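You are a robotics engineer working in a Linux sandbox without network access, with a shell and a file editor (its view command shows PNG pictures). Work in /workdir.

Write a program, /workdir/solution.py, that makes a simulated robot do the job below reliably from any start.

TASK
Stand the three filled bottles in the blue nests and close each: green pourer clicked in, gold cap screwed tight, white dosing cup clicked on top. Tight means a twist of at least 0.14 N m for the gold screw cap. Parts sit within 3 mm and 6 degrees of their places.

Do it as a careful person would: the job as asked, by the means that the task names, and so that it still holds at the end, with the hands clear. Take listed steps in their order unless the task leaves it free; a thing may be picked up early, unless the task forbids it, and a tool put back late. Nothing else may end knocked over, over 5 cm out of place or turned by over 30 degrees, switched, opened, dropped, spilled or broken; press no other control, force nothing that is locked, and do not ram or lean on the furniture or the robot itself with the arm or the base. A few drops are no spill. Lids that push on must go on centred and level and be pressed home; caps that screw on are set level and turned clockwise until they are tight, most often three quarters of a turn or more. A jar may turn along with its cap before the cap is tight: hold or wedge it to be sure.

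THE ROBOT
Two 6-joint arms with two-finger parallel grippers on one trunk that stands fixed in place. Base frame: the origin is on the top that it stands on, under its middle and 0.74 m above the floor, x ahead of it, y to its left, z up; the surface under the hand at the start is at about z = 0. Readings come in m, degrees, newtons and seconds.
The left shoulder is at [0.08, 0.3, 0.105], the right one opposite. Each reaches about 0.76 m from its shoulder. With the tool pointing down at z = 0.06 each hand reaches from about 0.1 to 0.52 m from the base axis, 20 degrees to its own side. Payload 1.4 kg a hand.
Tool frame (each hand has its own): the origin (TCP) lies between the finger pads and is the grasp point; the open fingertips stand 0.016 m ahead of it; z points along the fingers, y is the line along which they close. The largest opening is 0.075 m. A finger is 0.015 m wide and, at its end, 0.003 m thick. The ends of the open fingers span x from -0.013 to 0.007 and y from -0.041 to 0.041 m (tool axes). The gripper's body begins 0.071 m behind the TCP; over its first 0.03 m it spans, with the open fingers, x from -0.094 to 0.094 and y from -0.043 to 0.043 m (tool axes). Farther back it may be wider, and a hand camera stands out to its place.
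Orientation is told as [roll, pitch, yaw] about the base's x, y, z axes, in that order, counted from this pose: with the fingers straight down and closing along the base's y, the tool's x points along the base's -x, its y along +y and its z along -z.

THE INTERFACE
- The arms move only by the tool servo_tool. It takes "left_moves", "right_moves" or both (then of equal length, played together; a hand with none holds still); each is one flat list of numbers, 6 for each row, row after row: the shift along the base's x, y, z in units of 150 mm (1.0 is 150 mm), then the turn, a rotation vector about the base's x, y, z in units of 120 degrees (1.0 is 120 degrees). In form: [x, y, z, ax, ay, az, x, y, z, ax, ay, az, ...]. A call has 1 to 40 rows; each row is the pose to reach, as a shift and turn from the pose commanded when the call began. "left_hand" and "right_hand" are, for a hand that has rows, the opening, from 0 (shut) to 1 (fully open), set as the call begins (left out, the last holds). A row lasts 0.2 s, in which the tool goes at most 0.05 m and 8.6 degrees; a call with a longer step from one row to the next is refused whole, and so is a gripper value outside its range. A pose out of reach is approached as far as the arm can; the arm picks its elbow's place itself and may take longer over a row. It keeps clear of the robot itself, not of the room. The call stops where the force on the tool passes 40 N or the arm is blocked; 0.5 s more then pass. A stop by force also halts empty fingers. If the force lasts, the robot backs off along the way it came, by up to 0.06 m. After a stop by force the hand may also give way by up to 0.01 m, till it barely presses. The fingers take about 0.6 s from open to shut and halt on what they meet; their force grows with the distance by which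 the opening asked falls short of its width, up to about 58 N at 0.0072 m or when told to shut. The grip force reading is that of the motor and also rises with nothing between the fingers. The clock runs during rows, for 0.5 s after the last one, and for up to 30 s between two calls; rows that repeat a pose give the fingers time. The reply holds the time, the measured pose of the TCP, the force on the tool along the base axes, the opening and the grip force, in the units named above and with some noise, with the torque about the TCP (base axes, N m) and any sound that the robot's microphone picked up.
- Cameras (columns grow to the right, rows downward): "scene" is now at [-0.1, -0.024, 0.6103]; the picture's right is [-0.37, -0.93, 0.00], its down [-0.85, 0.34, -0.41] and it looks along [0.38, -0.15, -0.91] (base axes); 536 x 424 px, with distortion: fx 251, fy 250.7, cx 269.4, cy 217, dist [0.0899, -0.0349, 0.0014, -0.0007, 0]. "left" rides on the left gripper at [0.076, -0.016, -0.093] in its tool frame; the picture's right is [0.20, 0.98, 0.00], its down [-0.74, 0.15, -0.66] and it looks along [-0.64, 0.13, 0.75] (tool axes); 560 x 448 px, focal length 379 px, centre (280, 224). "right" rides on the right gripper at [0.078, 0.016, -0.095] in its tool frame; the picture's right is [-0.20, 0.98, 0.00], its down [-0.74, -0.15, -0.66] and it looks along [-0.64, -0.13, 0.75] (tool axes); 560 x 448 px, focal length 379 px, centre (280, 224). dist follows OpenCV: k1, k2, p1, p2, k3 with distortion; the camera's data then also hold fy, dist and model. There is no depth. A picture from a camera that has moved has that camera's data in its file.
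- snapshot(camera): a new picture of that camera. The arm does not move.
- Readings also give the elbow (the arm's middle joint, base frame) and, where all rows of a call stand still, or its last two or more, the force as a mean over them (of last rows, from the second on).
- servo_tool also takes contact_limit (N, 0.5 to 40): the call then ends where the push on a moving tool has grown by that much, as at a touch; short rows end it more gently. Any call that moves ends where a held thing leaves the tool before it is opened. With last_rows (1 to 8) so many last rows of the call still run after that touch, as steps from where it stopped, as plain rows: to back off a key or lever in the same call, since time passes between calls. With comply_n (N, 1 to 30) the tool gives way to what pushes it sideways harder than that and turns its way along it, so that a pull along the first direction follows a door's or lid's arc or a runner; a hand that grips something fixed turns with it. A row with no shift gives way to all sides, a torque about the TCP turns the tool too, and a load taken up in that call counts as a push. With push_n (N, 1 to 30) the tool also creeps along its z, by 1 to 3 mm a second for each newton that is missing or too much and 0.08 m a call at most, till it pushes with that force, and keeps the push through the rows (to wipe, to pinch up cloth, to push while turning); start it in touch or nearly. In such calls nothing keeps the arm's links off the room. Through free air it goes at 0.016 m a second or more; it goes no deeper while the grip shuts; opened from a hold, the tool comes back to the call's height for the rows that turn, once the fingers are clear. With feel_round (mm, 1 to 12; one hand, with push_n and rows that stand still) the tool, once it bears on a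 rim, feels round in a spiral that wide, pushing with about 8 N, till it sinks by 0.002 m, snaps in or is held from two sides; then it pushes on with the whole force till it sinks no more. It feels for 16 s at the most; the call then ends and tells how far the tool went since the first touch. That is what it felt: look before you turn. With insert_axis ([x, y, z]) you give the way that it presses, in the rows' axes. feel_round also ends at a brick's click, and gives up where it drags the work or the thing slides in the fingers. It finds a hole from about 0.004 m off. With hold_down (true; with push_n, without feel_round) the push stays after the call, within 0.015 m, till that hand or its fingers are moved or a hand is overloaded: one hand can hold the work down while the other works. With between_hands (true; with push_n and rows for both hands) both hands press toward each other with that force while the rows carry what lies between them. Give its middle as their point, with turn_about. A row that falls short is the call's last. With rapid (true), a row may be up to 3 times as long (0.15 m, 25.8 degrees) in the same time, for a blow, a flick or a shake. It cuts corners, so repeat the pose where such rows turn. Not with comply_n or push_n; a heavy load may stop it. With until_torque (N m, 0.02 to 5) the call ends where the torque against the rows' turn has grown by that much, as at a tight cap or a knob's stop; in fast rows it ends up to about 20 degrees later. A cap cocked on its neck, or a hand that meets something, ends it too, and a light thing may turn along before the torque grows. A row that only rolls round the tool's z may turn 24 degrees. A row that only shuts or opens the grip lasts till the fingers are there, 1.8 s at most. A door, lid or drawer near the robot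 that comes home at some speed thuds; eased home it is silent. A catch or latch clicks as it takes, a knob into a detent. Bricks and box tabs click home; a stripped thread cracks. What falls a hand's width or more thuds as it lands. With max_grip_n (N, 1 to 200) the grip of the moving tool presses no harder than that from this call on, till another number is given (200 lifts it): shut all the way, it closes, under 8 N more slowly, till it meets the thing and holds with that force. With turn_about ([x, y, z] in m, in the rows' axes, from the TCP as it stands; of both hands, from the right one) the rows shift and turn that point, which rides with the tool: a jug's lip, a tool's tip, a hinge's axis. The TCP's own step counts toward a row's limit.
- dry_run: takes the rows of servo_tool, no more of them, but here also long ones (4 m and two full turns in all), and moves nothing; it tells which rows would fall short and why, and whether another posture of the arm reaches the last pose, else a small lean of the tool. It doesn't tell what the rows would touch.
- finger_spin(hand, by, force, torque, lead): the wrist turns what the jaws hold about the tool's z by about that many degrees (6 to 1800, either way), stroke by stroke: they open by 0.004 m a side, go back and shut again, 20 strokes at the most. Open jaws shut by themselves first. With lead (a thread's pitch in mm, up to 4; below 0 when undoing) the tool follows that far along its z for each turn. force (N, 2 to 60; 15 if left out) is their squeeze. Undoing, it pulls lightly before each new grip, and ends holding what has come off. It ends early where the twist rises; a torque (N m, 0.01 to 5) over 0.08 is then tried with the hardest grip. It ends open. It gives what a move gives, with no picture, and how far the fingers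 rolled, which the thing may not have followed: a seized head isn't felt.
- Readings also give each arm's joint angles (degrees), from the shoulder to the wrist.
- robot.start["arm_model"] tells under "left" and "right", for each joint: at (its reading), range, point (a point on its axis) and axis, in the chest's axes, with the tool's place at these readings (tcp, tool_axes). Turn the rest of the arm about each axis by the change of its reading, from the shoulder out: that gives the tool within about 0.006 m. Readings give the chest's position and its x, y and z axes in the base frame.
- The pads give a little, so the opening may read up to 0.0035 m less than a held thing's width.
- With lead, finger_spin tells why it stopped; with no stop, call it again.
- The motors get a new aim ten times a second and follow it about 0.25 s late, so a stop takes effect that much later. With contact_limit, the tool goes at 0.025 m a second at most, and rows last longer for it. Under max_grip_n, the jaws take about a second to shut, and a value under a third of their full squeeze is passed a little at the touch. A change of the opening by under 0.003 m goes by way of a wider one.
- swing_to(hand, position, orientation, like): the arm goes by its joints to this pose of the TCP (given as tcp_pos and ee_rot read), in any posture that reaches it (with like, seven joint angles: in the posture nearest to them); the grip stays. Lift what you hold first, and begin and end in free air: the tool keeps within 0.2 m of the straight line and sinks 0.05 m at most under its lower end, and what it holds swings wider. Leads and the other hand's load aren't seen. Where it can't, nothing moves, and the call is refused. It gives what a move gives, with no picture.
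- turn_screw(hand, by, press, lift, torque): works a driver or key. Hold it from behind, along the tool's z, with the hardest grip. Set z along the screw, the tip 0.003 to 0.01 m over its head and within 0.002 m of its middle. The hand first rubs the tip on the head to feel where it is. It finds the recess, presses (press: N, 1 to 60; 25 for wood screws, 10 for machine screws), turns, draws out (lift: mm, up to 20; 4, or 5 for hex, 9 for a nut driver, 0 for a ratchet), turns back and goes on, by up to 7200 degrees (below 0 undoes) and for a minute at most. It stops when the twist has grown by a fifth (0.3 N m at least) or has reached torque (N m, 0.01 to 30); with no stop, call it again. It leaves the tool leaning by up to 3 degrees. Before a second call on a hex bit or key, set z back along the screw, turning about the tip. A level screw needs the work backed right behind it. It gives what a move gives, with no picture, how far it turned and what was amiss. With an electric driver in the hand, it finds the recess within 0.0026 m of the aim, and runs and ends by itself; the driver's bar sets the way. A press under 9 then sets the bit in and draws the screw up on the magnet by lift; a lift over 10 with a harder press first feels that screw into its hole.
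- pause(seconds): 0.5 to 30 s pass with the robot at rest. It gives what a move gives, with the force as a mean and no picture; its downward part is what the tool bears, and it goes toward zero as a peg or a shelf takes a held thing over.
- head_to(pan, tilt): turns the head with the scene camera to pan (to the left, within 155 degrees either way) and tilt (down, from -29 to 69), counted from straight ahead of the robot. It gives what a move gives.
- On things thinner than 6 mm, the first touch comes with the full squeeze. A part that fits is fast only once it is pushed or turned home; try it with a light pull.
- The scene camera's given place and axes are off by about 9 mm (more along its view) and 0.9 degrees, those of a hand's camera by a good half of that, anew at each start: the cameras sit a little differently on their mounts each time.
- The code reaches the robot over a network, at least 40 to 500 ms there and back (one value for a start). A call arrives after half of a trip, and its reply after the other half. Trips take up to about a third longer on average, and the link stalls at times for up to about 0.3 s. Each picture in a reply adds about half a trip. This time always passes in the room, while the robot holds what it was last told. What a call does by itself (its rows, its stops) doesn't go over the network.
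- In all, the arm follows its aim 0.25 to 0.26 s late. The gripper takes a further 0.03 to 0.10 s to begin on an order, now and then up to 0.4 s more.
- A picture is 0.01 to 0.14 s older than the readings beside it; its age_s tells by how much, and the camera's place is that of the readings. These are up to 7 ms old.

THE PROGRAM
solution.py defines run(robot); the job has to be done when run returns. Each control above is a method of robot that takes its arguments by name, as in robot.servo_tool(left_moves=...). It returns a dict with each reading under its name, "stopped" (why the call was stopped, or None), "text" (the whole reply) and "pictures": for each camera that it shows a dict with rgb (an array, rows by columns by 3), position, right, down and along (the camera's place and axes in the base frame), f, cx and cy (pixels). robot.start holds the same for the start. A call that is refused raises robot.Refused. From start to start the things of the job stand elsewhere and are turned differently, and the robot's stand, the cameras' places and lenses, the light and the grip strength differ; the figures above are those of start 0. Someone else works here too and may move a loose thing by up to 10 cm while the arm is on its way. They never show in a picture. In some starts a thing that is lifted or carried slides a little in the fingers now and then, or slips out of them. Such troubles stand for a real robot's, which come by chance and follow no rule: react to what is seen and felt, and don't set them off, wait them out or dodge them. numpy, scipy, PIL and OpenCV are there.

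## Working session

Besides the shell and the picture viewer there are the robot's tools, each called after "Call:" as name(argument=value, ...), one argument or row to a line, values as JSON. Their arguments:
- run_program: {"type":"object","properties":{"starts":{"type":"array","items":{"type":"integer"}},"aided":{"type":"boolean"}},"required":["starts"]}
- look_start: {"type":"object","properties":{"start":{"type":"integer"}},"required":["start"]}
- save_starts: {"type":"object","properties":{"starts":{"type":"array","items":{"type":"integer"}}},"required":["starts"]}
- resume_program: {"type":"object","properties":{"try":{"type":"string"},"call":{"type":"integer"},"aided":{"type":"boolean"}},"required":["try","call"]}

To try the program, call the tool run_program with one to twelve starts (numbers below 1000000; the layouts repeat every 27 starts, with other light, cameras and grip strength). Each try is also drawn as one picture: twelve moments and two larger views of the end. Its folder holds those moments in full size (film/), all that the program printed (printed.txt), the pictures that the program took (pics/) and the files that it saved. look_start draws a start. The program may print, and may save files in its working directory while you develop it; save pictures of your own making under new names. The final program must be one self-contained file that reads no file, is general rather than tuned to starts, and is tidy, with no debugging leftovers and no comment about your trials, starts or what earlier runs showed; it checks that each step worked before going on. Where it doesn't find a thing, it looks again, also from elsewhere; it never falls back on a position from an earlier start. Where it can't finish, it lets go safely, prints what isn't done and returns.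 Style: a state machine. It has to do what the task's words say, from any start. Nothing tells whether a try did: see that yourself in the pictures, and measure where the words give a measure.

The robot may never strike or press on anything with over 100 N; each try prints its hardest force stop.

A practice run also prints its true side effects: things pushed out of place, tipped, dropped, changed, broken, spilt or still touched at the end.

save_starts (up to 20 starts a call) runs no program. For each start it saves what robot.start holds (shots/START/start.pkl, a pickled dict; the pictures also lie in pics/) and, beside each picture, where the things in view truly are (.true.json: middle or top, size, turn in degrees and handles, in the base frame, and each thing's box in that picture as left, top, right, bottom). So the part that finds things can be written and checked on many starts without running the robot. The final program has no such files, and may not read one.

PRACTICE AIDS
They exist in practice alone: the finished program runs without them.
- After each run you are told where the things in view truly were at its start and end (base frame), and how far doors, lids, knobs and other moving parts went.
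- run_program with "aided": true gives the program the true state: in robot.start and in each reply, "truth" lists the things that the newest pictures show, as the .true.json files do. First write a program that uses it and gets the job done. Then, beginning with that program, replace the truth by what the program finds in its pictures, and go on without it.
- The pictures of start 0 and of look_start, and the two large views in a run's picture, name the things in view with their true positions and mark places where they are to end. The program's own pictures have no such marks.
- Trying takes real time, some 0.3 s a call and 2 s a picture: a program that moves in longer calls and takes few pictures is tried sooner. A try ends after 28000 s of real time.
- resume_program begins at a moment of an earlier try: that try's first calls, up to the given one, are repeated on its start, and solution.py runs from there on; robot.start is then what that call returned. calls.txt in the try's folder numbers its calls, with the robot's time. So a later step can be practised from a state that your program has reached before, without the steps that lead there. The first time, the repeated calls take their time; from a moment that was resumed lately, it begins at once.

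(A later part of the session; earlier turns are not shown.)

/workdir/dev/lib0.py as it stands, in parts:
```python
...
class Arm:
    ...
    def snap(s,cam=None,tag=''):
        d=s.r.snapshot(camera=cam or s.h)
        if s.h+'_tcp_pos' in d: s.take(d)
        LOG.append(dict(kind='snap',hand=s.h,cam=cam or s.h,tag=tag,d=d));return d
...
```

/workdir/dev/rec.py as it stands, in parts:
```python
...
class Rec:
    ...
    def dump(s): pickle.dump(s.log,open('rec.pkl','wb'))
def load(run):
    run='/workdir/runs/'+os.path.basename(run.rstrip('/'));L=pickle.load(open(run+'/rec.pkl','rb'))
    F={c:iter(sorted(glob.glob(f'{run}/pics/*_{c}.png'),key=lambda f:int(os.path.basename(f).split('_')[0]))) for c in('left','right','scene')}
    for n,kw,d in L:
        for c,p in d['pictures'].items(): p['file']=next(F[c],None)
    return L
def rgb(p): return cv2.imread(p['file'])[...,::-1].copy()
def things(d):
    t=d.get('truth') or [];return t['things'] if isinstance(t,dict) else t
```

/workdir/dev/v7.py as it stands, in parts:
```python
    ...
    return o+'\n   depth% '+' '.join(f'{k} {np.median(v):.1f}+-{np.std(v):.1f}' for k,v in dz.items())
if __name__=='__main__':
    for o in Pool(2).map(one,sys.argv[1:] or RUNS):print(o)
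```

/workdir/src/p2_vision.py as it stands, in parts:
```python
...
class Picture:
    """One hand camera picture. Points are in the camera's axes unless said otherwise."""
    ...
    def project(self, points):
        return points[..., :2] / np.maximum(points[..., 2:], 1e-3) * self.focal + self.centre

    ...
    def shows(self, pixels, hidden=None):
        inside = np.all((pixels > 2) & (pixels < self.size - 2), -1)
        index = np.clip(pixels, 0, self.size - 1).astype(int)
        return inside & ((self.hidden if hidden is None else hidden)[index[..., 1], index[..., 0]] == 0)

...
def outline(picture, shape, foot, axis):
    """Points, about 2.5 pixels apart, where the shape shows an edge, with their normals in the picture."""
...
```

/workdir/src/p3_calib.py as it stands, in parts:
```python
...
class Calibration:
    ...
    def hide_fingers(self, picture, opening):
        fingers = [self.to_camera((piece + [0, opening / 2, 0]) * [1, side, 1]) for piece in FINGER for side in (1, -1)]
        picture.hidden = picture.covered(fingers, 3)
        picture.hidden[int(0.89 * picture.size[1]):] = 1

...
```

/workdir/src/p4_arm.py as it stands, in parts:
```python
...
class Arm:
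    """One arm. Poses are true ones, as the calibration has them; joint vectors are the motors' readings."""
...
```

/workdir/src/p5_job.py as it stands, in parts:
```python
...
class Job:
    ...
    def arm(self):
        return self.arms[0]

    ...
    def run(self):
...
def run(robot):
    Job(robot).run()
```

```bash
cd /workdir; cut -c1-190 runs/021_start3/trace.txt | head -230
```

```text
   0     0 == survey  tcp[  66.2 -570.8  119.6] bottle0 pourer0 cap0 cup0
  43    80 == choose  tcp[ 199.5 -457.2  188.3] bottle3 pourer3 cap3 cup3
  43    80 == approach bottle tcp[ 199.5 -457.2  188.3] bottle3 pourer3 cap3 cup3
  51   102 == pick bottle tcp[115.  -80.6 126. ] bottle3 pourer3 cap3 cup3
  53   105   grasp m0.51 s1.00 free z 0.9 moved [-0.2  0.2  0. ] in tool [ 1.2 -0.5 51.5] op 0.06 yaw -0 pitch 0 r 0.228
  57   112   gripped m0.66 s0.56 free z -0.2 moved [ 0.9 -0.   0. ] in tool [-0.7 -1.  49.5] op 0.0344 yaw 0 pitch 0 r 0.227
  58   115 == carry bottle tcp[115.4 -79.8 114.9] bottle2 pourer3 cap3 cup3
  66   129 == insert bottle tcp[ 191.9 -295.2   94.1] bottle2 pourer3 cap3 cup3
  67   129   target m0.88 s0.72 rel nest [-0.6 -0.7 -0.1]
  67   129   align err(tool) [-0.4 -0.2  9.6] held [-0.5 -1.4 49.5] sc0.997 yaw -23 r 0.132 T[amber [0.192, -0.298, 0.093] yaw158 tilt2 z0.046]
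  72   135   target m0.81 s0.69 rel nest [-1.1 -0.4 -0.1]
  72   135   align err(tool) [ 0.1  0.5 -1.3] held [-0.5 -1.4 49.5] sc0.997 yaw -23 r 0.132 T[amber [0.192, -0.299, 0.083] yaw158 tilt1 z0.035]
  77   141   target m0.88 s0.71 rel nest [-0.9 -0.4 -0.1]
  77   141   align err(tool) [0.3 0.1 0.4] held [-0.6 -1.4 49.4] sc0.997 yaw -23 r 0.132 T[amber [0.192, -0.298, 0.084] yaw158 tilt2 z0.037]
  78   144   lower 27.5 foot 29.2 F[ 0.3  0.2 -0.2] snaps 0
  79   145   lower 23.0 foot 25.2 F[-0.5  0.6 -0.8] snaps 0
  80   147   lower 18.5 foot 20.0 F[ 1.2  0.6 -0.6] snaps 0
  81   148   lower 14.0 foot 15.4 F[ 1.2  0.6 -0.1] snaps 0
  82   150   lower 9.5 foot 10.9 F[-0.3 -1.7 -0.3] snaps 0
  83   151   lower 7.0 foot 8.0 F[ 0.5  0.  -0.5] snaps 0
  84   152   pressed 1000.0 foot 8.0 F[ 0.6  0.2 -0.7] snaps 0
  87   158 == inspect bottle tcp[ 192.7 -296.   128.1] bottle2 pourer3 cap3 cup3
  88   158   mounted m0.78 [-0.  -0.   9.4] T[amber [0.195, -0.3, 0.055] yaw157 tilt0 z0.008]
  88   158 == choose bottle tcp[ 192.7 -296.   128.1] bottle2 pourer3 cap3 cup3
  88   158 == approach bottle tcp[ 192.7 -296.   128.1] bottle2 pourer3 cap3 cup3
  96   173 == pick bottle tcp[183.6  62.4 124.9] bottle2 pourer3 cap3 cup3
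  98   177   grasp m0.51 s1.00 free z 2.8 moved [0.9 1.8 0. ] in tool [-3.2 -1.1 50.6] op 0.0606 yaw -0 pitch 0 r 0.381
 103   185   gripped m0.64 s0.56 free z 2.0 moved [ 2.4 -0.4  0. ] in tool [ 0.  -1.9 49.8] op 0.0335 yaw 0 pitch 0 r 0.384
 104   188 == carry bottle tcp[186.7  64.2 116.4] bottle1 pourer3 cap3 cup3
 110   201 == insert bottle tcp[ 191.6 -195.7   93.8] bottle1 pourer3 cap3 cup3
 111   201   target m0.96 s0.72 rel nest [-0.2 -0.5  0.1]
 111   201   align err(tool) [-0.5  0.9  9. ] held [ 0.  -2.2 49.8] sc1.029 yaw -15 r 0.168 T[amber [0.189, -0.201, 0.095] yaw148 tilt1 z0.048]
 115   206   target m0.96 s0.70 rel nest [-0.6 -0.   0.1]
 115   206   align err(tool) [ 0.3  0.4 -0.1] held [ 0.  -2.2 49.8] sc1.029 yaw -16 r 0.169 T[amber [0.189, -0.2, 0.086] yaw148 tilt1 z0.039]
 116   208   lower 27.5 foot 29.9 F[-0.4  0.5  3.6] snaps 0
 117   210   lower 23.0 foot 29.8 F[0.8 0.5 8.1] snaps 0
 119   216   wiggled 23.0 foot 29.4 F[0.7 0.9 5.4] snaps 0
 121   223   wiggled 23.0 foot 29.3 F[ 1.  -0.7  4.2] snaps 0
 123   224   target m0.95 s0.70 rel nest [-1.3 -0.5  0.1]
 123   224   align err(tool) [0.5 1.1 1.8] held [ 0.  -2.2 49.8] sc1.029 yaw -15 r 0.168 T[amber [0.189, -0.201, 0.088] yaw149 tilt1 z0.041]
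 128   230   target m0.93 s0.70 rel nest [-0.6 -0.4  0.1]
 128   230   align err(tool) [-1.1 -0.7 -0.3] held [ 0.  -2.2 49.8] sc1.029 yaw -16 r 0.168 T[amber [0.188, -0.2, 0.085] yaw148 tilt1 z0.038]
 131   234   target m0.96 s0.70 rel nest [-0.4 -0.6  0.1]
 131   234   align err(tool) [-0.1 -0.7  0. ] held [ 0.  -2.2 49.8] sc1.029 yaw -16 r 0.168 T[amber [0.188, -0.2, 0.086] yaw148 tilt1 z0.039]
 136   240   target m0.93 s0.71 rel nest [-0.6 -0.9  0.1]
 136   240   align err(tool) [-0.6 -0.6  2.4] held [ 1.5 -1.4 47.3] sc1.029 yaw -15 r 0.169 T[amber [0.19, -0.2, 0.081] yaw147 tilt1 z0.034]
 141   247   lower 27.5 foot 28.6 F[ 0.8  0.5 -1.3] snaps 0
 142   249   lower 23.0 foot 23.6 F[ 0.1  1.1 -1.2] snaps 0
 143   250   lower 18.5 foot 19.5 F[0.  0.  0.9] snaps 0
 144   252   lower 14.0 foot 14.9 F[-0.7  0.5 -1.1] snaps 0
 145   253   lower 9.5 foot 10.9 F[-0.8  0.5  2. ] snaps 0
 146   255   lower 7.0 foot 10.8 F[0.5 0.4 3.9] snaps 0
 147   256   pressed 1000.0 foot 10.7 F[1.2 1.6 5.6] snaps 0
 150   262 == inspect bottle tcp[ 191.6 -198.2  127.2] bottle1 pourer3 cap3 cup3
 151   262   mounted m0.88 [-0.   0.1  9.8] T[amber [0.196, -0.2, 0.055] yaw148 tilt0 z0.008]
 151   262 == choose bottle tcp[ 191.6 -198.2  127.2] bottle1 pourer3 cap3 cup3
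 151   262 == approach bottle tcp[ 191.6 -198.2  127.2] bottle1 pourer3 cap3 cup3
 159   275 == pick bottle tcp[102.9  28.8 126.4] bottle1 pourer3 cap3 cup3
 161   279   grasp m0.52 s1.00 free z 2.2 moved [-0.2  1.7  0. ] in tool [-1.5  1.1 52.7] op 0.0597 yaw 0 pitch 0 r 0.331
 165   285   gripped m0.67 s0.58 free z 1.6 moved [1.9 0.1 0. ] in tool [ 1.5 -1.7 48.9] op 0.034 yaw 0 pitch 0 r 0.334
 166   288 == carry bottle tcp[104.1  34.4 112.1] bottle0 pourer3 cap3 cup3
 172   301 == insert bottle tcp[192.6 -92.6  95.2] bottle0 pourer3 cap3 cup3
 173   301   target m0.97 s0.73 rel nest [-0.4  0.3 -0.3]
 173   301   align err(tool) [ 0.6 -0.  11.3] held [ 1.6 -2.3 48.8] sc1.023 yaw -16 r 0.246 T[amber [0.19, -0.1, 0.096] yaw-144 tilt1 z0.049]
 178   307   target m0.97 s0.71 rel nest [-1.1 -0.  -0.3]
 178   307   align err(tool) [ 0.9 -0.1 -0.4] held [ 1.6 -2.3 48.8] sc1.023 yaw -16 r 0.246 T[amber [0.191, -0.101, 0.084] yaw-144 tilt1 z0.037]
 183   313   target m1.00 s0.71 rel nest [-1.1  0.  -0.3]
 183   313   align err(tool) [0.5 0.3 0.1] held [ 1.6 -2.3 48.8] sc1.023 yaw -16 r 0.245 T[amber [0.191, -0.101, 0.085] yaw-144 tilt1 z0.038]
 186   316   target m1.00 s0.70 rel nest [-1.2 -0.1 -0.3]
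 186   316   align err(tool) [0.  0.2 0.3] held [ 1.6 -2.3 48.8] sc1.023 yaw -16 r 0.245 T[amber [0.19, -0.101, 0.085] yaw-144 tilt1 z0.038]
 187   319   lower 27.5 foot 30.7 F[1.4 1.3 4.5] snaps 0
 189   325   wiggled 27.5 foot 30.6 F[0.3 1.1 1.4] snaps 0
 191   331   wiggled 27.5 foot 30.6 F[0.1 1.5 1.9] snaps 0
 193   333   target m0.99 s0.70 rel nest [-0.6 -0.5 -0.3]
 193   333   align err(tool) [-1.5  0.1  3.9] held [ 1.6 -2.3 48.8] sc1.023 yaw -16 r 0.243 T[amber [0.189, -0.102, 0.089] yaw-143 tilt1 z0.042]
 197   338   target m0.96 s0.70 rel nest [-0.4  0.  -0.3]
 197   338   align err(tool) [-0.5 -0.   0.5] held [ 1.6 -2.3 48.8] sc1.023 yaw -16 r 0.245 T[amber [0.19, -0.102, 0.085] yaw-144 tilt1 z0.038]
 202   344   target m0.99 s0.71 rel nest [-1.  -0.  -0.3]
 202   344   align err(tool) [ 1.1  0.4 -0.5] held [ 1.6 -2.3 48.8] sc1.023 yaw -15 r 0.246 T[amber [0.191, -0.101, 0.084] yaw-144 tilt1 z0.037]
 207   349   target m0.99 s0.70 rel nest [-1.   0.4 -0.3]
 207   349   align err(tool) [-0.7  0.2  0.6] held [ 1.6 -2.3 48.8] sc1.023 yaw -16 r 0.245 T[amber [0.189, -0.102, 0.085] yaw-144 tilt1 z0.038]
 212   357   lower 27.5 foot 29.7 F[ 1.3 -0.1  0.9] snaps 0
 213   359   lower 23.0 foot 27.2 F[ 1.  -0.4  0.5] snaps 0
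 215   365   wiggled 23.0 foot 22.6 F[ 2.6  2.6 -1.9] snaps 0
 216   366   lower 18.5 foot 20.5 F[ 0.2  0.  -0.8] snaps 0
 217   368   lower 14.0 foot 16.0 F[ 0.2 -0.3 -0.3] snaps 0
 218   370   lower 9.5 foot 11.4 F[ 0.9  0.5 -0.6] snaps 0
 219   371   lower 7.0 foot 9.4 F[ 0.5  0.6 -1.4] snaps 0
 220   372   pressed 1000.0 foot 7.5 F[ 0.4  0.2 -1.1] snaps 0
 223   378 == inspect bottle tcp[195.9 -90.  128.8] bottle0 pourer3 cap3 cup3
 224   378   mounted m0.86 [-0.   0.1  7.4] T[amber [0.194, -0.1, 0.055] yaw-143 tilt0 z0.008]
 224   378 == choose bottle tcp[195.9 -90.  128.8] bottle0 pourer3 cap3 cup3
 224   378 == approach pourer tcp[195.9 -90.  128.8] bottle0 pourer3 cap3 cup3
 232   393 == pick pourer tcp[ 135.9 -456.2   92.7] bottle0 pourer3 cap3 cup3
 234   396   grasp m0.93 s1.00 free z 3.3 moved [0.2 0.8 0. ] in tool [ 0.4  1.2 29.8] op 0.046 yaw 0 pitch 0 r 0.174
 240   405   gripped m0.98 s0.55 free z 3.0 moved [-0.  -0.3  0. ] in tool [ 1.2 -0.5 27.1] op 0.0201 yaw -0 pitch 0 r 0.175
 241   408 == carry pourer tcp[ 140.3 -458.3  100.3] bottle0 pourer2 cap3 cup3
 247   421 == insert pourer tcp[ 193.6 -295.7  141.8] bottle0 pourer2 cap3 cup3
 248   421   target m0.95 s0.76 rel nest [ 0.9 -0.7  8. ]
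 248   421   align err(tool) [-1.7 -1.  10.8] held [ 1.6 -0.5 26.9] sc0.992 yaw -15 r 0.134 T[pourer [0.193, -0.299, 0.125] yaw-164 tilt1 z0.116]
 252   426   target m0.96 s0.71 rel nest [ 0.7 -0.9  8. ]
 252   426   align err(tool) [ 0.1  0.  -0.2] held [ 1.6 -0.6 26.9] sc0.992 yaw -15 r 0.135 T[pourer [0.195, -0.3, 0.114] yaw-165 tilt1 z0.104]
 253   428   lower 96.5 foot 96.8 F[-0.1 -0.3  0.1] snaps 0
 254   430   lower 92.0 foot 92.2 F[ 0.5 -0.4  2.2] snaps 0
 255   431   lower 91.0 foot 92.1 F[ 0.6 -0.2  3. ] snaps 0
 256   432   pressed 1000.0 foot 90.8 F[-0.1  0.9 10.6] snaps 1
 259   437 == inspect pourer tcp[ 194.6 -296.9  134.8] bottle0 pourer2 cap3 cup3
 260   437   target m0.94 s0.62 rel nest [ 0.9 -0.9  8. ]
 260   437   mounted m0.91 [ 0.1  0.3 91.3] T[pourer [0.195, -0.3, 0.101] yaw-164 tilt0 z0.092]
 260   437 == choose pourer tcp[ 194.6 -296.9  134.8] bottle0 pourer2 cap3 cup3
 260   437 == approach pourer tcp[ 194.6 -296.9  134.8] bottle0 pourer2 cap3 cup3
 268   450 == pick pourer tcp[  99.8 -513.3   94.5] bottle0 pourer2 cap3 cup3
 270   454   grasp m0.00 s1.00 free z 4.0 moved [ 0. -0.  0.] in tool [ 0.7  1.6 29.7] op 0.0463 yaw 0 pitch 0 r 0.215
 271   457 == choose pourer tcp[  98.2 -512.7  100.3] bottle0 pourer1 cap3 cup3
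 271   457 == search pourer tcp[  98.2 -512.7  100.3] bottle0 pourer1 cap3 cup3
 279   466 == approach pourer tcp[ 106.  -465.9  162.1] bottle0 pourer2 cap3 cup3
 283   472 == pick pourer tcp[  62.9 -563.1   93.5] bottle0 pourer2 cap3 cup3
 285   476   grasp m0.93 s1.00 free z 6.4 moved [0.4 0.5 0. ] in tool [ 1.4  0.6 30. ] op 0.0461 yaw 0 pitch 0 r 0.266
 289   482   gripped m0.90 s0.54 free z 5.4 moved [-0.4  0.   0. ] in tool [-0.2 -0.8 28. ] op 0.0202 yaw -0 pitch 0 r 0.265
 290   485 == carry pourer tcp[  63.2 -564.6   97.6] bottle0 pourer1 cap3 cup3
 296   500 == insert pourer tcp[ 191.8 -195.1  142. ] bottle0 pourer1 cap3 cup3
 297   500   target m0.97 s0.73 rel nest [ 1.8 -0.3  8.1]
 297   500   align err(tool) [-2.4 -1.5  9.9] held [ 0.2 -0.9 28.1] sc1.012 yaw -16 r 0.168 T[pourer [0.191, -0.199, 0.125] yaw-102 tilt1 z0.116]
 302   507   target m0.91 s0.70 rel nest [1.5 0.2 8.1]
 302   507   align err(tool) [0.6 1.4 0.3] held [ 0.2 -0.9 28.1] sc1.012 yaw -14 r 0.171 T[pourer [0.195, -0.201, 0.116] yaw-102 tilt1 z0.107]
 307   513   target m0.91 s0.71 rel nest [ 1.6 -0.5  8.1]
 307   513   align err(tool) [-0.1 -0.8 -0.6] held [ 0.2 -0.9 28.1] sc1.012 yaw -15 r 0.170 T[pourer [0.194, -0.199, 0.115] yaw-102 tilt1 z0.106]
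 309   514   target m0.95 s0.70 rel nest [ 1.8 -0.5  8.1]
 309   514   align err(tool) [-0.3 -0.3 -0.6] held [ 0.2 -0.9 28.1] sc1.012 yaw -15 r 0.170 T[pourer [0.194, -0.199, 0.115] yaw-102 tilt1 z0.106]
 310   517   lower 96.5 foot 97.4 F[ 0.   0.8 -0.1] snaps 1
 311   518   lower 92.0 foot 92.7 F[0.7 0.6 0.7] snaps 1
 312   520   lower 91.0 foot 91.7 F[ 1.2  0.3 -0.3] snaps 1
 313   522   pressed 1000.0 foot 89.1 F[-0.3  1.2  7.6] snaps 2
 316   527 == inspect pourer tcp[ 195.3 -195.7  136.5] bottle0 pourer1 cap3 cup3
 317   527   target m0.94 s0.65 rel nest [ 1.5 -1.1  8.1]
 317   527   mounted m0.94 [ 0.  -0.1 91.5] T[pourer [0.196, -0.2, 0.101] yaw-101 tilt0 z0.092]
 317   527 == choose pourer tcp[ 195.3 -195.7  136.5] bottle0 pourer1 cap3 cup3
 317   527 == approach pourer tcp[ 195.3 -195.7  136.5] bottle0 pourer1 cap3 cup3
 325   540 == pick pourer tcp[ 150.7 -460.9   92.1] bottle0 pourer1 cap3 cup3
 327   544   grasp m0.96 s1.00 free z 3.3 moved [-0.1  1.5  0. ] in tool [ 2.3  1.9 30.3] op 0.0459 yaw 0 pitch 0 r 0.186
 333   552   gripped m1.00 s0.57 free z 3.2 moved [-0.3 -0.4  0. ] in tool [ 0.5 -0.8 28.1] op 0.0204 yaw -0 pitch 0 r 0.185
 334   556 == carry pourer tcp[ 153.8 -460.8  100.1] bottle0 pourer0 cap3 cup3
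 340   570 == insert pourer tcp[193.7 -94.6 141.9] bottle0 pourer0 cap3 cup3
 341   570   target m0.88 s0.77 rel nest [ 0.2 -0.   7.7]
 341   570   align err(tool) [ 0.6 -0.2  9.8] held [ 0.8 -0.6 28.1] sc0.993 yaw -15 r 0.245 T[pourer [0.195, -0.099, 0.122] yaw-124 tilt2 z0.113]
 344   573   target m0.85 s0.71 rel nest [ 0.7 -0.3  7.7]
 344   573   align err(tool) [-0.3 -0.5 -0.1] held [ 0.8 -0.6 28.1] sc0.993 yaw -15 r 0.244 T[pourer [0.194, -0.099, 0.113] yaw-123 tilt2 z0.103]
 348   578   target m0.84 s0.70 rel nest [ 0.2 -0.   7.7]
 348   578   align err(tool) [ 0.3  0.5 -0.6] held [ 0.8 -0.6 28.1] sc0.993 yaw -15 r 0.245 T[pourer [0.195, -0.1, 0.112] yaw-124 tilt2 z0.103]
 351   581   target m0.85 s0.71 rel nest [ 0.3 -0.2  7.7]
 351   581   align err(tool) [ 0.1 -0.3 -0.4] held [ 0.9 -0.6 28.1] sc0.993 yaw -15 r 0.245 T[pourer [0.195, -0.099, 0.112] yaw-124 tilt2 z0.103]
 352   584   lower 96.5 foot 97.1 F[0.1 1.8 0.3] snaps 2
 353   585   lower 92.0 foot 93.3 F[0.3 0.6 1.6] snaps 2
 354   586   lower 91.0 foot 93.2 F[0.8 1.4 1.9] snaps 2
 355   589   pressed 1000.0 foot 91.6 F[-1.6 -3.4  8.7] snaps 3
 358   594 == inspect pourer tcp[193.4 -94.9 134.9] bottle0 pourer0 cap3 cup3
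 359   594   target m0.85 s0.63 rel nest [ 0.5 -0.4  7.7]
 359   594   mounted m0.99 [ 0.1 -0.1 91.7] T[pourer [0.195, -0.101, 0.101] yaw-123 tilt0 z0.092]
 359   594 == choose pourer tcp[193.4 -94.9 134.9] bottle0 pourer0 cap3 cup3
 359   594 == approach screw cap tcp[193.4 -94.9 134.9] bottle0 pourer0 cap3 cup3
 367   608 == pick screw cap tcp[ 190.8 -494.1   87.3] bottle0 pourer0 cap3 cup3
 369   611   grasp m0.62 s1.00 free z 0.8 moved [-0.1  0.   0. ] in tool [ 1.5 -0.5 23.5] op 0.0523 yaw -0 pitch 0 r 0.235
 372   616   gripped m0.87 s0.54 free z 0.9 moved [-0.6 -0.3  0. ] in tool [ 0.4 -1.4 22.7] op 0.0264 yaw -0 pitch 0 r 0.237
 373   619 == carry screw cap tcp[ 195.5 -495.4   88.7] bottle0 pourer0 cap2 cup3
 379   631 == insert screw cap tcp[ 192.7 -293.3  146.4] bottle0 pourer0 cap2 cup3
 380   631   target m0.98 s0.62 rel nest [ 1.3 -1.1  8. ]
 380   631   align err(tool) [-3.  -2.  10.6] held [ 0.8 -1.7 22.7] sc1.008 yaw -16 r 0.133 T[gold [0.188, -0.296, 0.141] yaw-174 tilt1 z0.128]
 385   637   target m0.98 s0.62 rel nest [ 0.8 -1.1  8. ]
 385   637   align err(tool) [ 1.5  0.8 -0.7] held [ 0.8 -1.7 22.7] sc1.008 yaw -15 r 0.136 T[gold [0.192, -0.299, 0.129] yaw-174 tilt0 z0.117]
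 389   642   target m0.97 s0.62 rel nest [ 0.9 -1.2  8. ]
 389   642   align err(tool) [-0.9  0.5  0.3] held [ 1.4 -2.2 22.4] sc1.008 yaw -15 r 0.135 T[gold [0.191, -0.298, 0.13] yaw-174 tilt1 z0.118]
 394   648   target m0.98 s0.60 rel nest [ 1.  -1.2  8. ]
 394   648   align err(tool) [ 0.8 -0.4 -6.1] held [ 0.6 -2.  28.4] sc1.008 yaw -15 r 0.136 T[gold [0.191, -0.298, 0.129] yaw-174 tilt0 z0.117]
 397   653   lower 105.5 foot 107.3 F[0.4 1.  0.1] snaps 3
 398   654   lower 101.0 foot 102.6 F[ 0.3 -0.3  1. ] snaps 3
 399   656   lower 96.5 foot 99.3 F[ 0.7 -0.4  2.2] snaps 3
 400   657   lower 93.0 foot 98.9 F[0.5 0.  5.1] snaps 3
 402   664   wiggled 93.0 foot 99.3 F[1.1 1.  3.5] snaps 3
 404   670   wiggled 93.0 foot 99.3 F[-0.5 -0.4  2.7] snaps 3
 406   672   target m1.00 s0.63 rel nest [ 0.7 -0.1  8. ]
 406   672   align err(tool) [-1.5  1.1  4.5] held [ 0.5 -1.9 28.4] sc1.008 yaw -15 r 0.133 T[gold [0.189, -0.298, 0.14] yaw-174 tilt1 z0.127]
 411   678   target m0.97 s0.62 rel nest [0.8 0.2 8. ]
 411   678   align err(tool) [-0.3 -0.4 -1.1] held [ 0.5 -1.9 28.4] sc1.008 yaw -16 r 0.134 T[gold [0.19, -0.297, 0.134] yaw-174 tilt0 z0.122]
 416   684   target m0.95 s0.63 rel nest [0.5 0.1 8. ]
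 416   684   align err(tool) [ 1.  -0.4  0.6] held [ 0.5 -1.9 28.4] sc1.008 yaw -16 r 0.135 T[gold [0.191, -0.297, 0.136] yaw-174 tilt1 z0.124]
 421   690   target m0.97 s0.63 rel nest [ 0.7 -0.3  8. ]
 421   690   align err(tool) [-0.9 -0.6 -0.2] held [ 0.5 -1.9 28.4] sc1.008 yaw -16 r 0.134 T[gold [0.19, -0.297, 0.135] yaw-175 tilt0 z0.123]
 426   698   lower 105.5 foot 107.9 F[ 0.7 -0.9  0.5] snaps 3
 427   699   lower 101.0 foot 102.8 F[ 0.7 -1.7 -0.5] snaps 3
 428   701   lower 96.5 foot 99.3 F[0.6 0.8 2.7] snaps 3
 429   702   lower 93.0 foot 99.1 F[1.3 0.7 5.9] snaps 3
 431   708   wiggled 93.0 foot 99.4 F[0.2 0.3 3.3] snaps 3
 433   715   wiggled 93.0 foot 99.3 F[0.  0.4 3.5] snaps 3
 435   717   target m0.95 s0.61 rel nest [ 1.5 -0.8  8. ]
 435   717   align err(tool) [-0.6 -0.9  4.8] held [ 0.5 -1.9 28.4] sc1.008 yaw -16 r 0.134 T[gold [0.189, -0.297, 0.14] yaw-174 tilt1 z0.128]
 439   721   target m0.98 s0.62 rel nest [ 1.5 -0.5  8. ]
 439   721   align err(tool) [-0.1  0.1 -0. ] held [ 0.5 -1.9 28.5] sc1.008 yaw -16 r 0.134 T[gold [0.19, -0.298, 0.136] yaw-174 tilt0 z0.123]
 440   724   lower 105.5 foot 107.0 F[-0.9 -0.4  1.6] snaps 3
 441   725   lower 101.0 foot 101.7 F[ 1.3 -0.5  0.8] snaps 3
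 442   727   lower 96.5 foot 99.2 F[-0.3 -0.5  1.9] snaps 3
 443   728   lower 93.0 foot 98.9 F[ 1.7 -0.5  8.1] snaps 3
 445   735   wiggled 93.0 foot 99.3 F[0.8 0.5 6.1] snaps 3
 447   741   wiggled 93.0 foot 99.2 F[ 0.3 -0.5  4.4] snaps 3
 449   743   target m0.94 s0.63 rel nest [ 0.6 -0.5  8. ]
 449   743   align err(tool) [-1.3 -0.8  3.2] held [ 0.5 -1.9 28.4] sc1.008 yaw -16 r 0.135 T[gold [0.19, -0.297, 0.139] yaw-175 tilt1 z0.126]
 454   749   target m0.97 s0.62 rel nest [ 0.9 -0.4  8. ]
 454   749   align err(tool) [-0.2 -0.2 -0.6] held [ 0.5 -1.9 28.4] sc1.008 yaw -15 r 0.136 T[gold [0.191, -0.298, 0.135] yaw-175 tilt0 z0.123]
 455   751   lower 105.5 foot 106.4 F[0.4 0.1 1. ] snaps 3
 456   753   lower 101.0 foot 101.1 F[-0.2 -0.3 -0.2] snaps 3
 457   754   lower 96.5 foot 99.1 F[ 0.3 -0.5  3.3] snaps 3
 458   756   lower 93.0 foot 99.0 F[1.3 0.2 6.3] snaps 3
 460   762   wiggled 93.0 foot 99.2 F[0.2 0.2 5.2] snaps 3
 462   768   wiggled 93.0 foot 99.1 F[-0.6 -0.2  5.2] snaps 3
 464   770   target m0.97 s0.63 rel nest [ 0.6 -1.1  8. ]
 464   770   align err(tool) [0.2 0.5 3.4] held [ 0.5 -1.9 28.4] sc1.008 yaw -16 r 0.135 T[gold [0.19, -0.298, 0.139] yaw-174 tilt1 z0.127]
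 469   776   target m0.98 s0.62 rel nest [ 1.1 -1.8  8. ]
 469   776   align err(tool) [-0.6 -1.  -0.7] held [ 0.5 -2.  28.4] sc1.008 yaw -16 r 0.135 T[gold [0.191, -0.297, 0.135] yaw-175 tilt1 z0.123]
 473   781   target m0.98 s0.62 rel nest [ 1.  -1.5  8. ]
 473   781   align err(tool) [-0.   0.3 -0. ] held [ 0.5 -2.  28.4] sc1.008 yaw -15 r 0.135 T[gold [0.191, -0.297, 0.135] yaw-175 tilt1 z0.123]
 474   783   lower 105.5 foot 107.5 F[0.6 0.5 0.1] snaps 3
 475   785   lower 101.0 foot 103.2 F[-0.5 -0.1 -0.2] snaps 3
 476   786   lower 96.5 foot 99.4 F[ 0.3 -0.3  1.1] snaps 3
 477   788   lower 93.0 foot 99.0 F[1.1 0.1 4.6] snaps 3
 479   794   wiggled 93.0 foot 99.0 F[-1.6  1.7  2. ] snaps 3
 481   800   wiggled 93.0 foot 99.1 F[-0.1  0.3  0.9] snaps 3
 483   802   target m0.98 s0.61 rel nest [ 1.3 -1.2  8. ]
 483   802   align err(tool) [-0.6 -1.8  5.8] held [ 0.5 -2.  28.4] sc1.008 yaw -16 r 0.135 T[gold [0.19, -0.298, 0.141] yaw-175 tilt1 z0.129]
 488   808   target m0.95 s0.61 rel nest [ 1.5 -0.6  8. ]
 488   808   align err(tool) [-0.1  0.7 -0.7] held [ 0.5 -1.9 28.4] sc1.008 yaw -15 r 0.135 T[gold [0.19, -0.3, 0.135] yaw-175 tilt1 z0.123]
 493   814   target m0.94 s0.62 rel nest [ 1.5 -0.7  8. ]
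```

View /workdir/runs/021_start3/film.png

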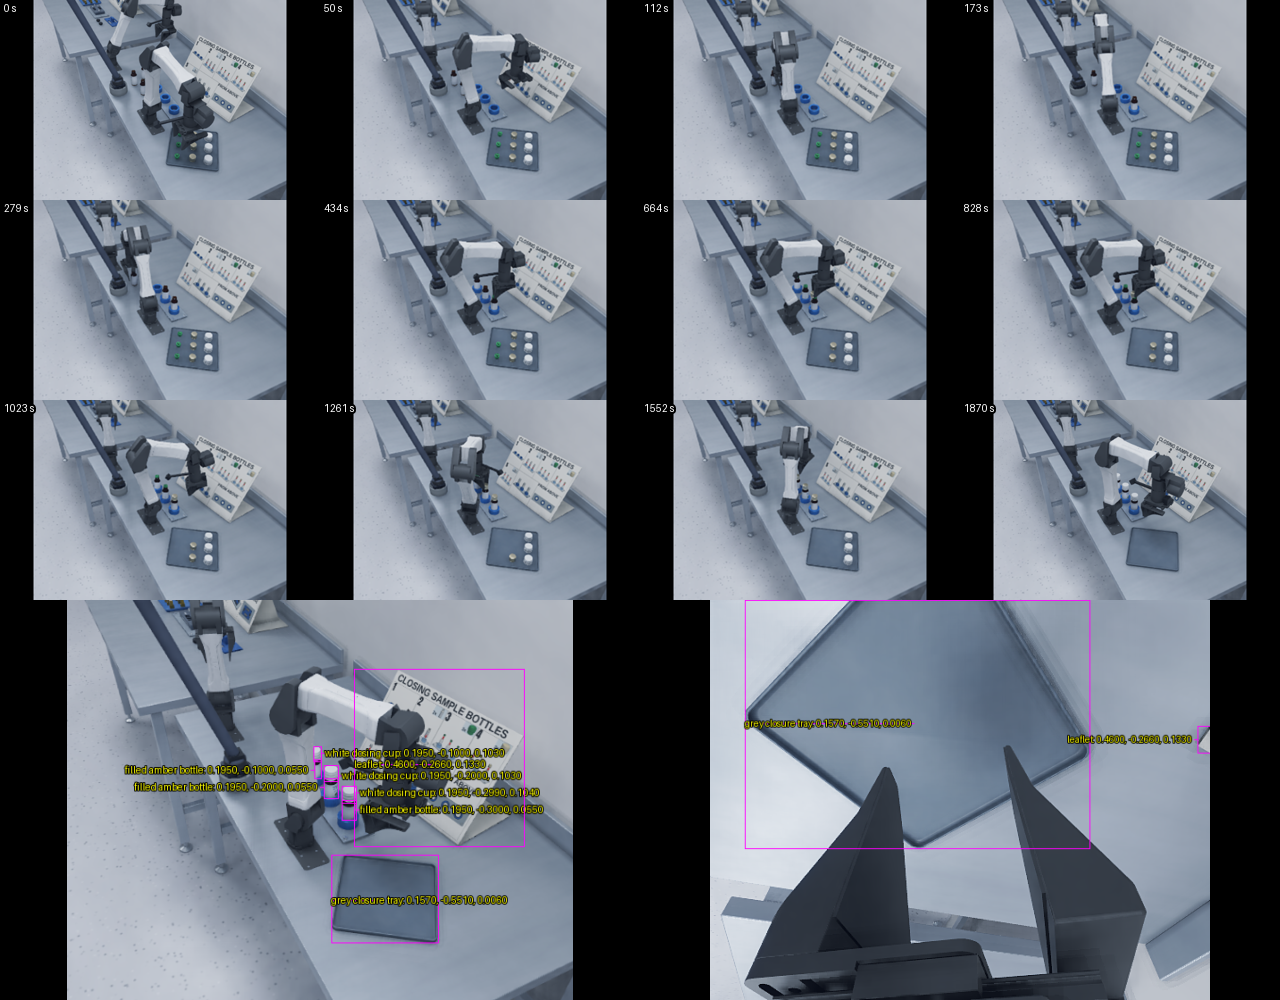

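```bash
cd /workdir; tail -n +231 runs/021_start3/trace.txt | grep -E "==|!!|turned|range|mounted|gripp|grasp|pressed" | grep -v -E "== (choose|carry|pick|inspect)" | sed -E 's/bottle[0-9] pourer[0-9] cap[0-9] cup[0-9]//; s/T\[(gold|amber) \[[^]]*\]/[/g' | cut -c1-150
```

```text
 538   889   pressed 1000.0 foot 90.6 F[-0.8  1.5  0.8] snaps 3
 542   894   mounted m0.61 [ 0.2  0.4 92.3] [ yaw-175 tilt0 z0.094]
 542   894 == screw screw cap tcp[ 202.1 -298.7  143. ] 
 554   900   range [ 115.4 -119.6  120.4 -129.6]
 559   922   turned side 0 yaw -96 Tz 0.00 F[ 1.1  0.2 15.7] z 109.7[ yaw-4 tilt1 z0.092][ yaw131 tilt1 z0.008]
 566   947   turned side 0 yaw -96 Tz 0.02 F[ 1.8  1.  16.6] z 110.1[ yaw164 tilt1 z0.09][ yaw130 tilt1 z0.008]
 573   972   turned side 0 yaw -96 Tz 0.09 F[ 1.4  0.4 18.2] z 110.7[ yaw-24 tilt1 z0.089][ yaw82 tilt1 z0.008]
 580   990   turned side 13 yaw 16 Tz 0.25 F[-12.8  -0.7  19.4] z 112.3[ yaw-39 tilt5 z0.089][ yaw80 tilt4 z0.008]
 582   992   turned side 13 yaw 1 Tz 0.04 F[-12.4  -0.1  18.5] z 111.7[ yaw-46 tilt4 z0.088][ yaw79 tilt4 z0.008]
 584   995   turned side 13 yaw -14 Tz 0.03 F[-8.7 -1.5 18.3] z 111.6[ yaw-58 tilt5 z0.088][ yaw68 tilt5 z0.007]
 586   997   turned side 13 yaw -29 Tz 0.42 F[-12.    0.9  17.8] z 111.8[ yaw-67 tilt5 z0.088][ yaw59 tilt4 z0.007]
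 593  1015   turned side 14 yaw 16 Tz 0.40 F[-13.9  -1.1  18.3] z 111.7[ yaw-82 tilt6 z0.089][ yaw44 tilt6 z0.007]
 595  1017   turned side 14 yaw 1 Tz 0.33 F[-12.2  -0.7  18.5] z 111.8[ yaw-83 tilt6 z0.089][ yaw43 tilt6 z0.007]
 597  1020   turned side 14 yaw -14 Tz 0.31 F[-10.7  -0.2  19.4] z 111.5[ yaw-83 tilt5 z0.089][ yaw43 tilt5 z0.007]
!! screw: stopped in row 4 (right hand): the held thing left the tool; the commanded pose is now the measured one
 598  1022 == recover screw cap tcp[ 268.1 -305.8  102.6] 
 601  1027 == approach screw cap tcp[ 278.6 -304.7  151.3] 
 611  1043   grasp m0.58 s1.00 free z 1.7 moved [-0.2 -0.6  0. ] in tool [ 0.7 -2.1 24.5] op 0.0524 yaw -1 pitch 0 r 0.266
 615  1049   gripped m0.88 s0.52 free z 1.9 moved [-0.4 -0.5  0. ] in tool [-0.8 -1.1 20.9] op 0.027 yaw -0 pitch 0 r 0.265
 622  1067 == insert screw cap tcp[ 191.5 -196.3  143.6] 
 718  1217   pressed 1000.0 foot 92.3 F[0.2 0.  0.9] snaps 3
 722  1222   mounted m0.59 [ 0.  -0.2 92.2] [ yaw-119 tilt0 z0.094]
 722  1222 == screw screw cap tcp[ 193.3 -197.   144.7] 
 733  1227   range [ 125.1 -129.9  120.1 -124.9]
 738  1248   turned side 0 yaw -59 Tz 0.02 F[ 0.7 -0.4 17.2] z 110.0[ yaw48 tilt1 z0.092][ yaw151 tilt1 z0.008]
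 745  1274   turned side 0 yaw -59 Tz 0.01 F[ 0.9  1.7 19.4] z 110.1[ yaw-138 tilt1 z0.09][ yaw151 tilt1 z0.008]
 752  1299   turned side 0 yaw -59 Tz 0.08 F[ 1.4  0.7 18.4] z 110.1[ yaw33 tilt1 z0.089][ yaw106 tilt1 z0.008]
 759  1317   turned side 13 yaw 53 Tz 0.16 F[-9.  -8.2 20.5] z 112.4[ yaw18 tilt5 z0.089][ yaw104 tilt4 z0.007]
 761  1320   turned side 13 yaw 38 Tz 0.21 F[-9.6 -8.5 17.8] z 112.3[ yaw4 tilt5 z0.088][ yaw96 tilt4 z0.007]
 763  1322   turned side 13 yaw 23 Tz 0.36 F[-6.9 -5.6 19.3] z 112.0[ yaw-5 tilt5 z0.088][ yaw87 tilt5 z0.007]
 765  1324   turned side 13 yaw 8 Tz 0.23 F[-7.6 -6.8 19.7] z 111.9[ yaw-5 tilt5 z0.088][ yaw87 tilt5 z0.007]
 772  1342   turned side 14 yaw 53 Tz 0.24 F[-9.8 -7.6 18.9] z 112.0[ yaw-17 tilt5 z0.089][ yaw76 tilt4 z0.007]
 774  1344   turned side 14 yaw 38 Tz 0.52 F[-8.6 -6.8 18.9] z 112.0[ yaw-29 tilt5 z0.089][ yaw64 tilt5 z0.007]
 776  1347   turned side 14 yaw 23 Tz 0.11 F[-9.6 -8.2 18.8] z 112.1[ yaw-46 tilt5 z0.089][ yaw46 tilt5 z0.008]
 778  1349   turned side 14 yaw 8 Tz 0.39 F[-10.6  -8.5  18.5] z 111.9[ yaw-59 tilt5 z0.089][ yaw34 tilt4 z0.008]
 782  1357   mounted m0.61 [-0.  -0.  87.4] [ yaw-64 tilt0 z0.089]
 782  1357 == approach screw cap tcp[ 195.8 -195.6  138.7] 
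 792  1375   grasp m0.61 s1.00 free z 2.6 moved [-0.4 -0.7  0. ] in tool [-0.1 -0.1 25.1] op 0.0528 yaw -0 pitch 0 r 0.308
 798  1384   gripped m0.91 s0.50 free z 3.0 moved [-0.8 -0.7  0. ] in tool [-0.8 -1.  20.7] op 0.0264 yaw -0 pitch 0 r 0.308
 805  1403 == insert screw cap tcp[191.3 -93.8 144.8] 
 830  1443   pressed 1000.0 foot 92.2 F[0.1 0.2 1.3] snaps 3
 834  1448   mounted m0.53 [ 0.1 -0.2 93.3] [ yaw-93 tilt0 z0.094]
 834  1448 == screw screw cap tcp[190.9 -96.2 143.5] 
 845  1452   range [ 120.2 -124.8  115.2 -119.8]
 850  1474   turned side 0 yaw -40 Tz 0.05 F[ 1.  1. 18.] z 108.5[ yaw77 tilt0 z0.092][ yaw-148 tilt0 z0.008]
 857  1499   turned side 0 yaw -40 Tz 0.03 F[-0.1  0.8 17.7] z 108.3[ yaw-114 tilt0 z0.09][ yaw-149 tilt0 z0.008]
 864  1525   turned side 0 yaw -40 Tz 0.05 F[-0.3  0.8 15.8] z 109.2[ yaw58 tilt0 z0.089][ yaw165 tilt0 z0.008]
 871  1543   turned side 13 yaw 72 Tz 0.10 F[-6.  -9.7 20.1] z 110.2[ yaw42 tilt6 z0.088][ yaw157 tilt6 z0.008]
 873  1546   turned side 13 yaw 57 Tz 0.26 F[-6.4 -9.  18.8] z 109.7[ yaw30 tilt6 z0.088][ yaw157 tilt6 z0.008]
 875  1548   turned side 13 yaw 42 Tz 0.27 F[ -6.5 -10.3  17.7] z 108.7[ yaw30 tilt6 z0.088][ yaw157 tilt6 z0.007]
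!! screw: stopped in row 4 (right hand): the held thing left the tool; the commanded pose is now the measured one
 876  1551 == recover screw cap tcp[238.6 -39.9  89.2] 
 879  1556 == approach dosing cup tcp[236.1 -42.5 148.9] 
 889  1575   grasp m0.72 s1.00 free z 2.7 moved [-0.5  0.3  0. ] in tool [ 0.9  0.6 26.8] op 0.0583 yaw -30 pitch 0 r 0.296
 893  1582   gripped m0.75 s0.65 free z 3.3 moved [ 0.8 -0.2  0. ] in tool [-0.7  0.1 24.4] op 0.0329 yaw -30 pitch 0 r 0.295
 900  1598 == insert dosing cup tcp[ 190.8 -295.1  150.8] 
 931  1636   pressed 1000.0 foot 78.9 F[-0.2 -0.2 -0.4] snaps 3
 932  1637   pressed 1600.0 foot 75.6 F[-0.8  0.9  6.6] snaps 3
 936  1642   mounted m0.92 [ 0.5  0.9 91.8] T[dosing [0.195, -0.299, 0.104] yaw-149 tilt0 z0.091]
 936  1642 == approach dosing cup tcp[ 194.3 -295.7  141.2] 
 946  1660   grasp m0.71 s1.00 free z 3.2 moved [-0.4  0.5  0. ] in tool [ 0.3 -1.2 26.4] op 0.0588 yaw -15 pitch 0 r 0.321
 950  1666   gripped m0.68 s0.63 free z 3.9 moved [ 0.1 -0.6  0. ] in tool [-1.  -0.3 23. ] op 0.0326 yaw -15 pitch 0 r 0.320
 957  1684 == insert dosing cup tcp[ 190.5 -196.1  148.8] 
 984  1719   pressed 1000.0 foot 88.5 F[ 0.  -0.4 14.1] snaps 4
 988  1725   mounted m0.89 [ 0.  -0.3 90.4] T[dosing [0.195, -0.2, 0.103] yaw-113 tilt0 z0.09]
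 988  1725 == approach dosing cup tcp[ 191.6 -194.2  141.5] 
 998  1743   grasp m0.77 s1.00 free z 3.9 moved [0.1 0.5 0. ] in tool [ 1.7  0.8 27.6] op 0.0589 yaw 0 pitch 0 r 0.359
1004  1752   gripped m0.71 s0.68 free z 4.3 moved [0.6 0.5 0. ] in tool [ 1.5 -0.8 24.7] op 0.0332 yaw -0 pitch 0 r 0.358
1011  1772 == insert dosing cup tcp[191.9 -93.4 151.7] 
1064  1853   pressed 1000.0 foot 86.8 F[ 0.9  0.2 13. ] snaps 5
1068  1858   mounted m0.83 [ 0.5 -1.2 90. ] T[dosing [0.195, -0.1, 0.103] yaw-89 tilt0 z0.09]
1068  1858 == withdraw  tcp[194.7 -91.6 141.4] 
!! All three bottles stand closed in their nests.
```

```bash
cd /workdir/dev; cat > replay.py <<'E'
"""Replays a recorded run against the present code (only valid while the calls are the same)."""
import sys,pickle,copy;sys.path[:0]=['/workdir/src']
import p5_job as J
from p5_job import *
from rec import *
class Done(BaseException):pass
class Fake:
    class Refused(Exception):pass
    def __init__(s,run,upto=1e9):
        s.L=load(run);s.i=0;s.upto=min(upto,len(s.L)-1);s.start=s.get(0)
    def get(s,i):
        d=s.L[i][2]
        for p in d['pictures'].values():p['rgb']=rgb(p)
        return d
    def __getattr__(s,n):
        def f(**kw):
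            s.i+=1
            if s.i>s.upto or s.L[s.i][0]!=n:print('end at',s.i,n);raise Done
            if 'refused' in s.L[s.i][2]:raise s.Refused()
            return s.get(s.i)
        return f
if __name__=='__main__':
    R=Fake(sys.argv[1]);E=[];last=[None];snap=Arm.snapshot
    def sn(s): last[0]=snap(s);return last[0]
    Arm.snapshot=sn
    def trace(job,what,*a):
        if what=='turned' and R.L[R.i+1][0]=='snapshot':R.i+=1
        if what in('grasp','gripped','target','mounted','align'):
            p=last[0];E.append(dict(i=R.i,what=what,kind=job.part.kind,rgb=p.rgb.astype(np.uint8),q=p.q,op=job.arm.opening,cal=copy.deepcopy(job.calibration),
              foot=job.held.foot if what=='align' else a[0].foot,axis=job.held.axis if what=='align' else a[0].axis,truth=things(R.L[R.i][2]),nest=job.nest and job.nest.foot,held=job.held and (job.held.foot,job.held.axis),expect=a[1] if what[0]=='g' else None))
    J.trace=trace
    try:J.run(R)
    except Done:pass
    pickle.dump(E,open('ev_'+sys.argv[1]+'.pkl','wb'));print(len(E))
E
export OMP_NUM_THREADS=1; time python replay.py 021_start3; cat > o1.py <<'E'
from replay import *
def pic(e):
    x=Picture(dict(rgb=e['rgb'],f=379.3,cx=280,cy=224));x.q=e['q'];e['cal'].hide_fingers(x,e['op']);return x
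def tile(x,sh,foot,axis,txt,size=400,draw=True):
    pts,_=outline(x,sh,foot,axis);uv=x.project(pts);c=(uv.min(0)+uv.max(0))/2;h=int(np.ptp(uv,axis=0).max()/2+18)
    im=x.rgb.astype(np.uint8).copy();im=cv2.resize(cv2.getRectSubPix(im,(2*h,2*h),tuple(c-.5)),(size,size),interpolation=cv2.INTER_CUBIC)
    for u,s in zip(uv[::2],x.shows(uv[::2])):
        if draw:cv2.circle(im,tuple((((u-c+h)*size/2/h-.5)*8).astype(int)),8,(255,0,0) if s else (255,255,0),-1,cv2.LINE_AA,3)
    cv2.putText(im,txt,(3,14),0,.5,(255,0,255),1);return im
def sheet(T,cols=4):
    while len(T)%cols:T.append(T[0]*0)
    cv2.imwrite('m2.png',np.vstack([np.hstack(T[i:i+cols]) for i in range(0,len(T),cols)])[...,::-1])
if __name__=='__main__':
    E=pickle.load(open('ev_021_start3.pkl','rb'));T=[]
    for i in (98,103,115,136,369,372,385,394,889,893,270,722):
        e=[e for e in E if e['i']==i and e['what']!='target'][0];sh=WHOLE_BOTTLE if e['kind']=='bottle' else SHAPES[e['kind']]
        T.append(tile(pic(e),sh,e['foot'],e['axis'],f"{i} {e['what']}"))
    sheet(T)
E
python o1.py
```

```text
screw: stopped in row 4 (right hand): the held thing left the tool; the commanded pose is now the measured one
screw: stopped in row 4 (right hand): the held thing left the tool; the commanded pose is now the measured one
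All three bottles stand closed in their nests.
225
real	0m26.424s
user	0m20.205s
sys	0m1.561s
```

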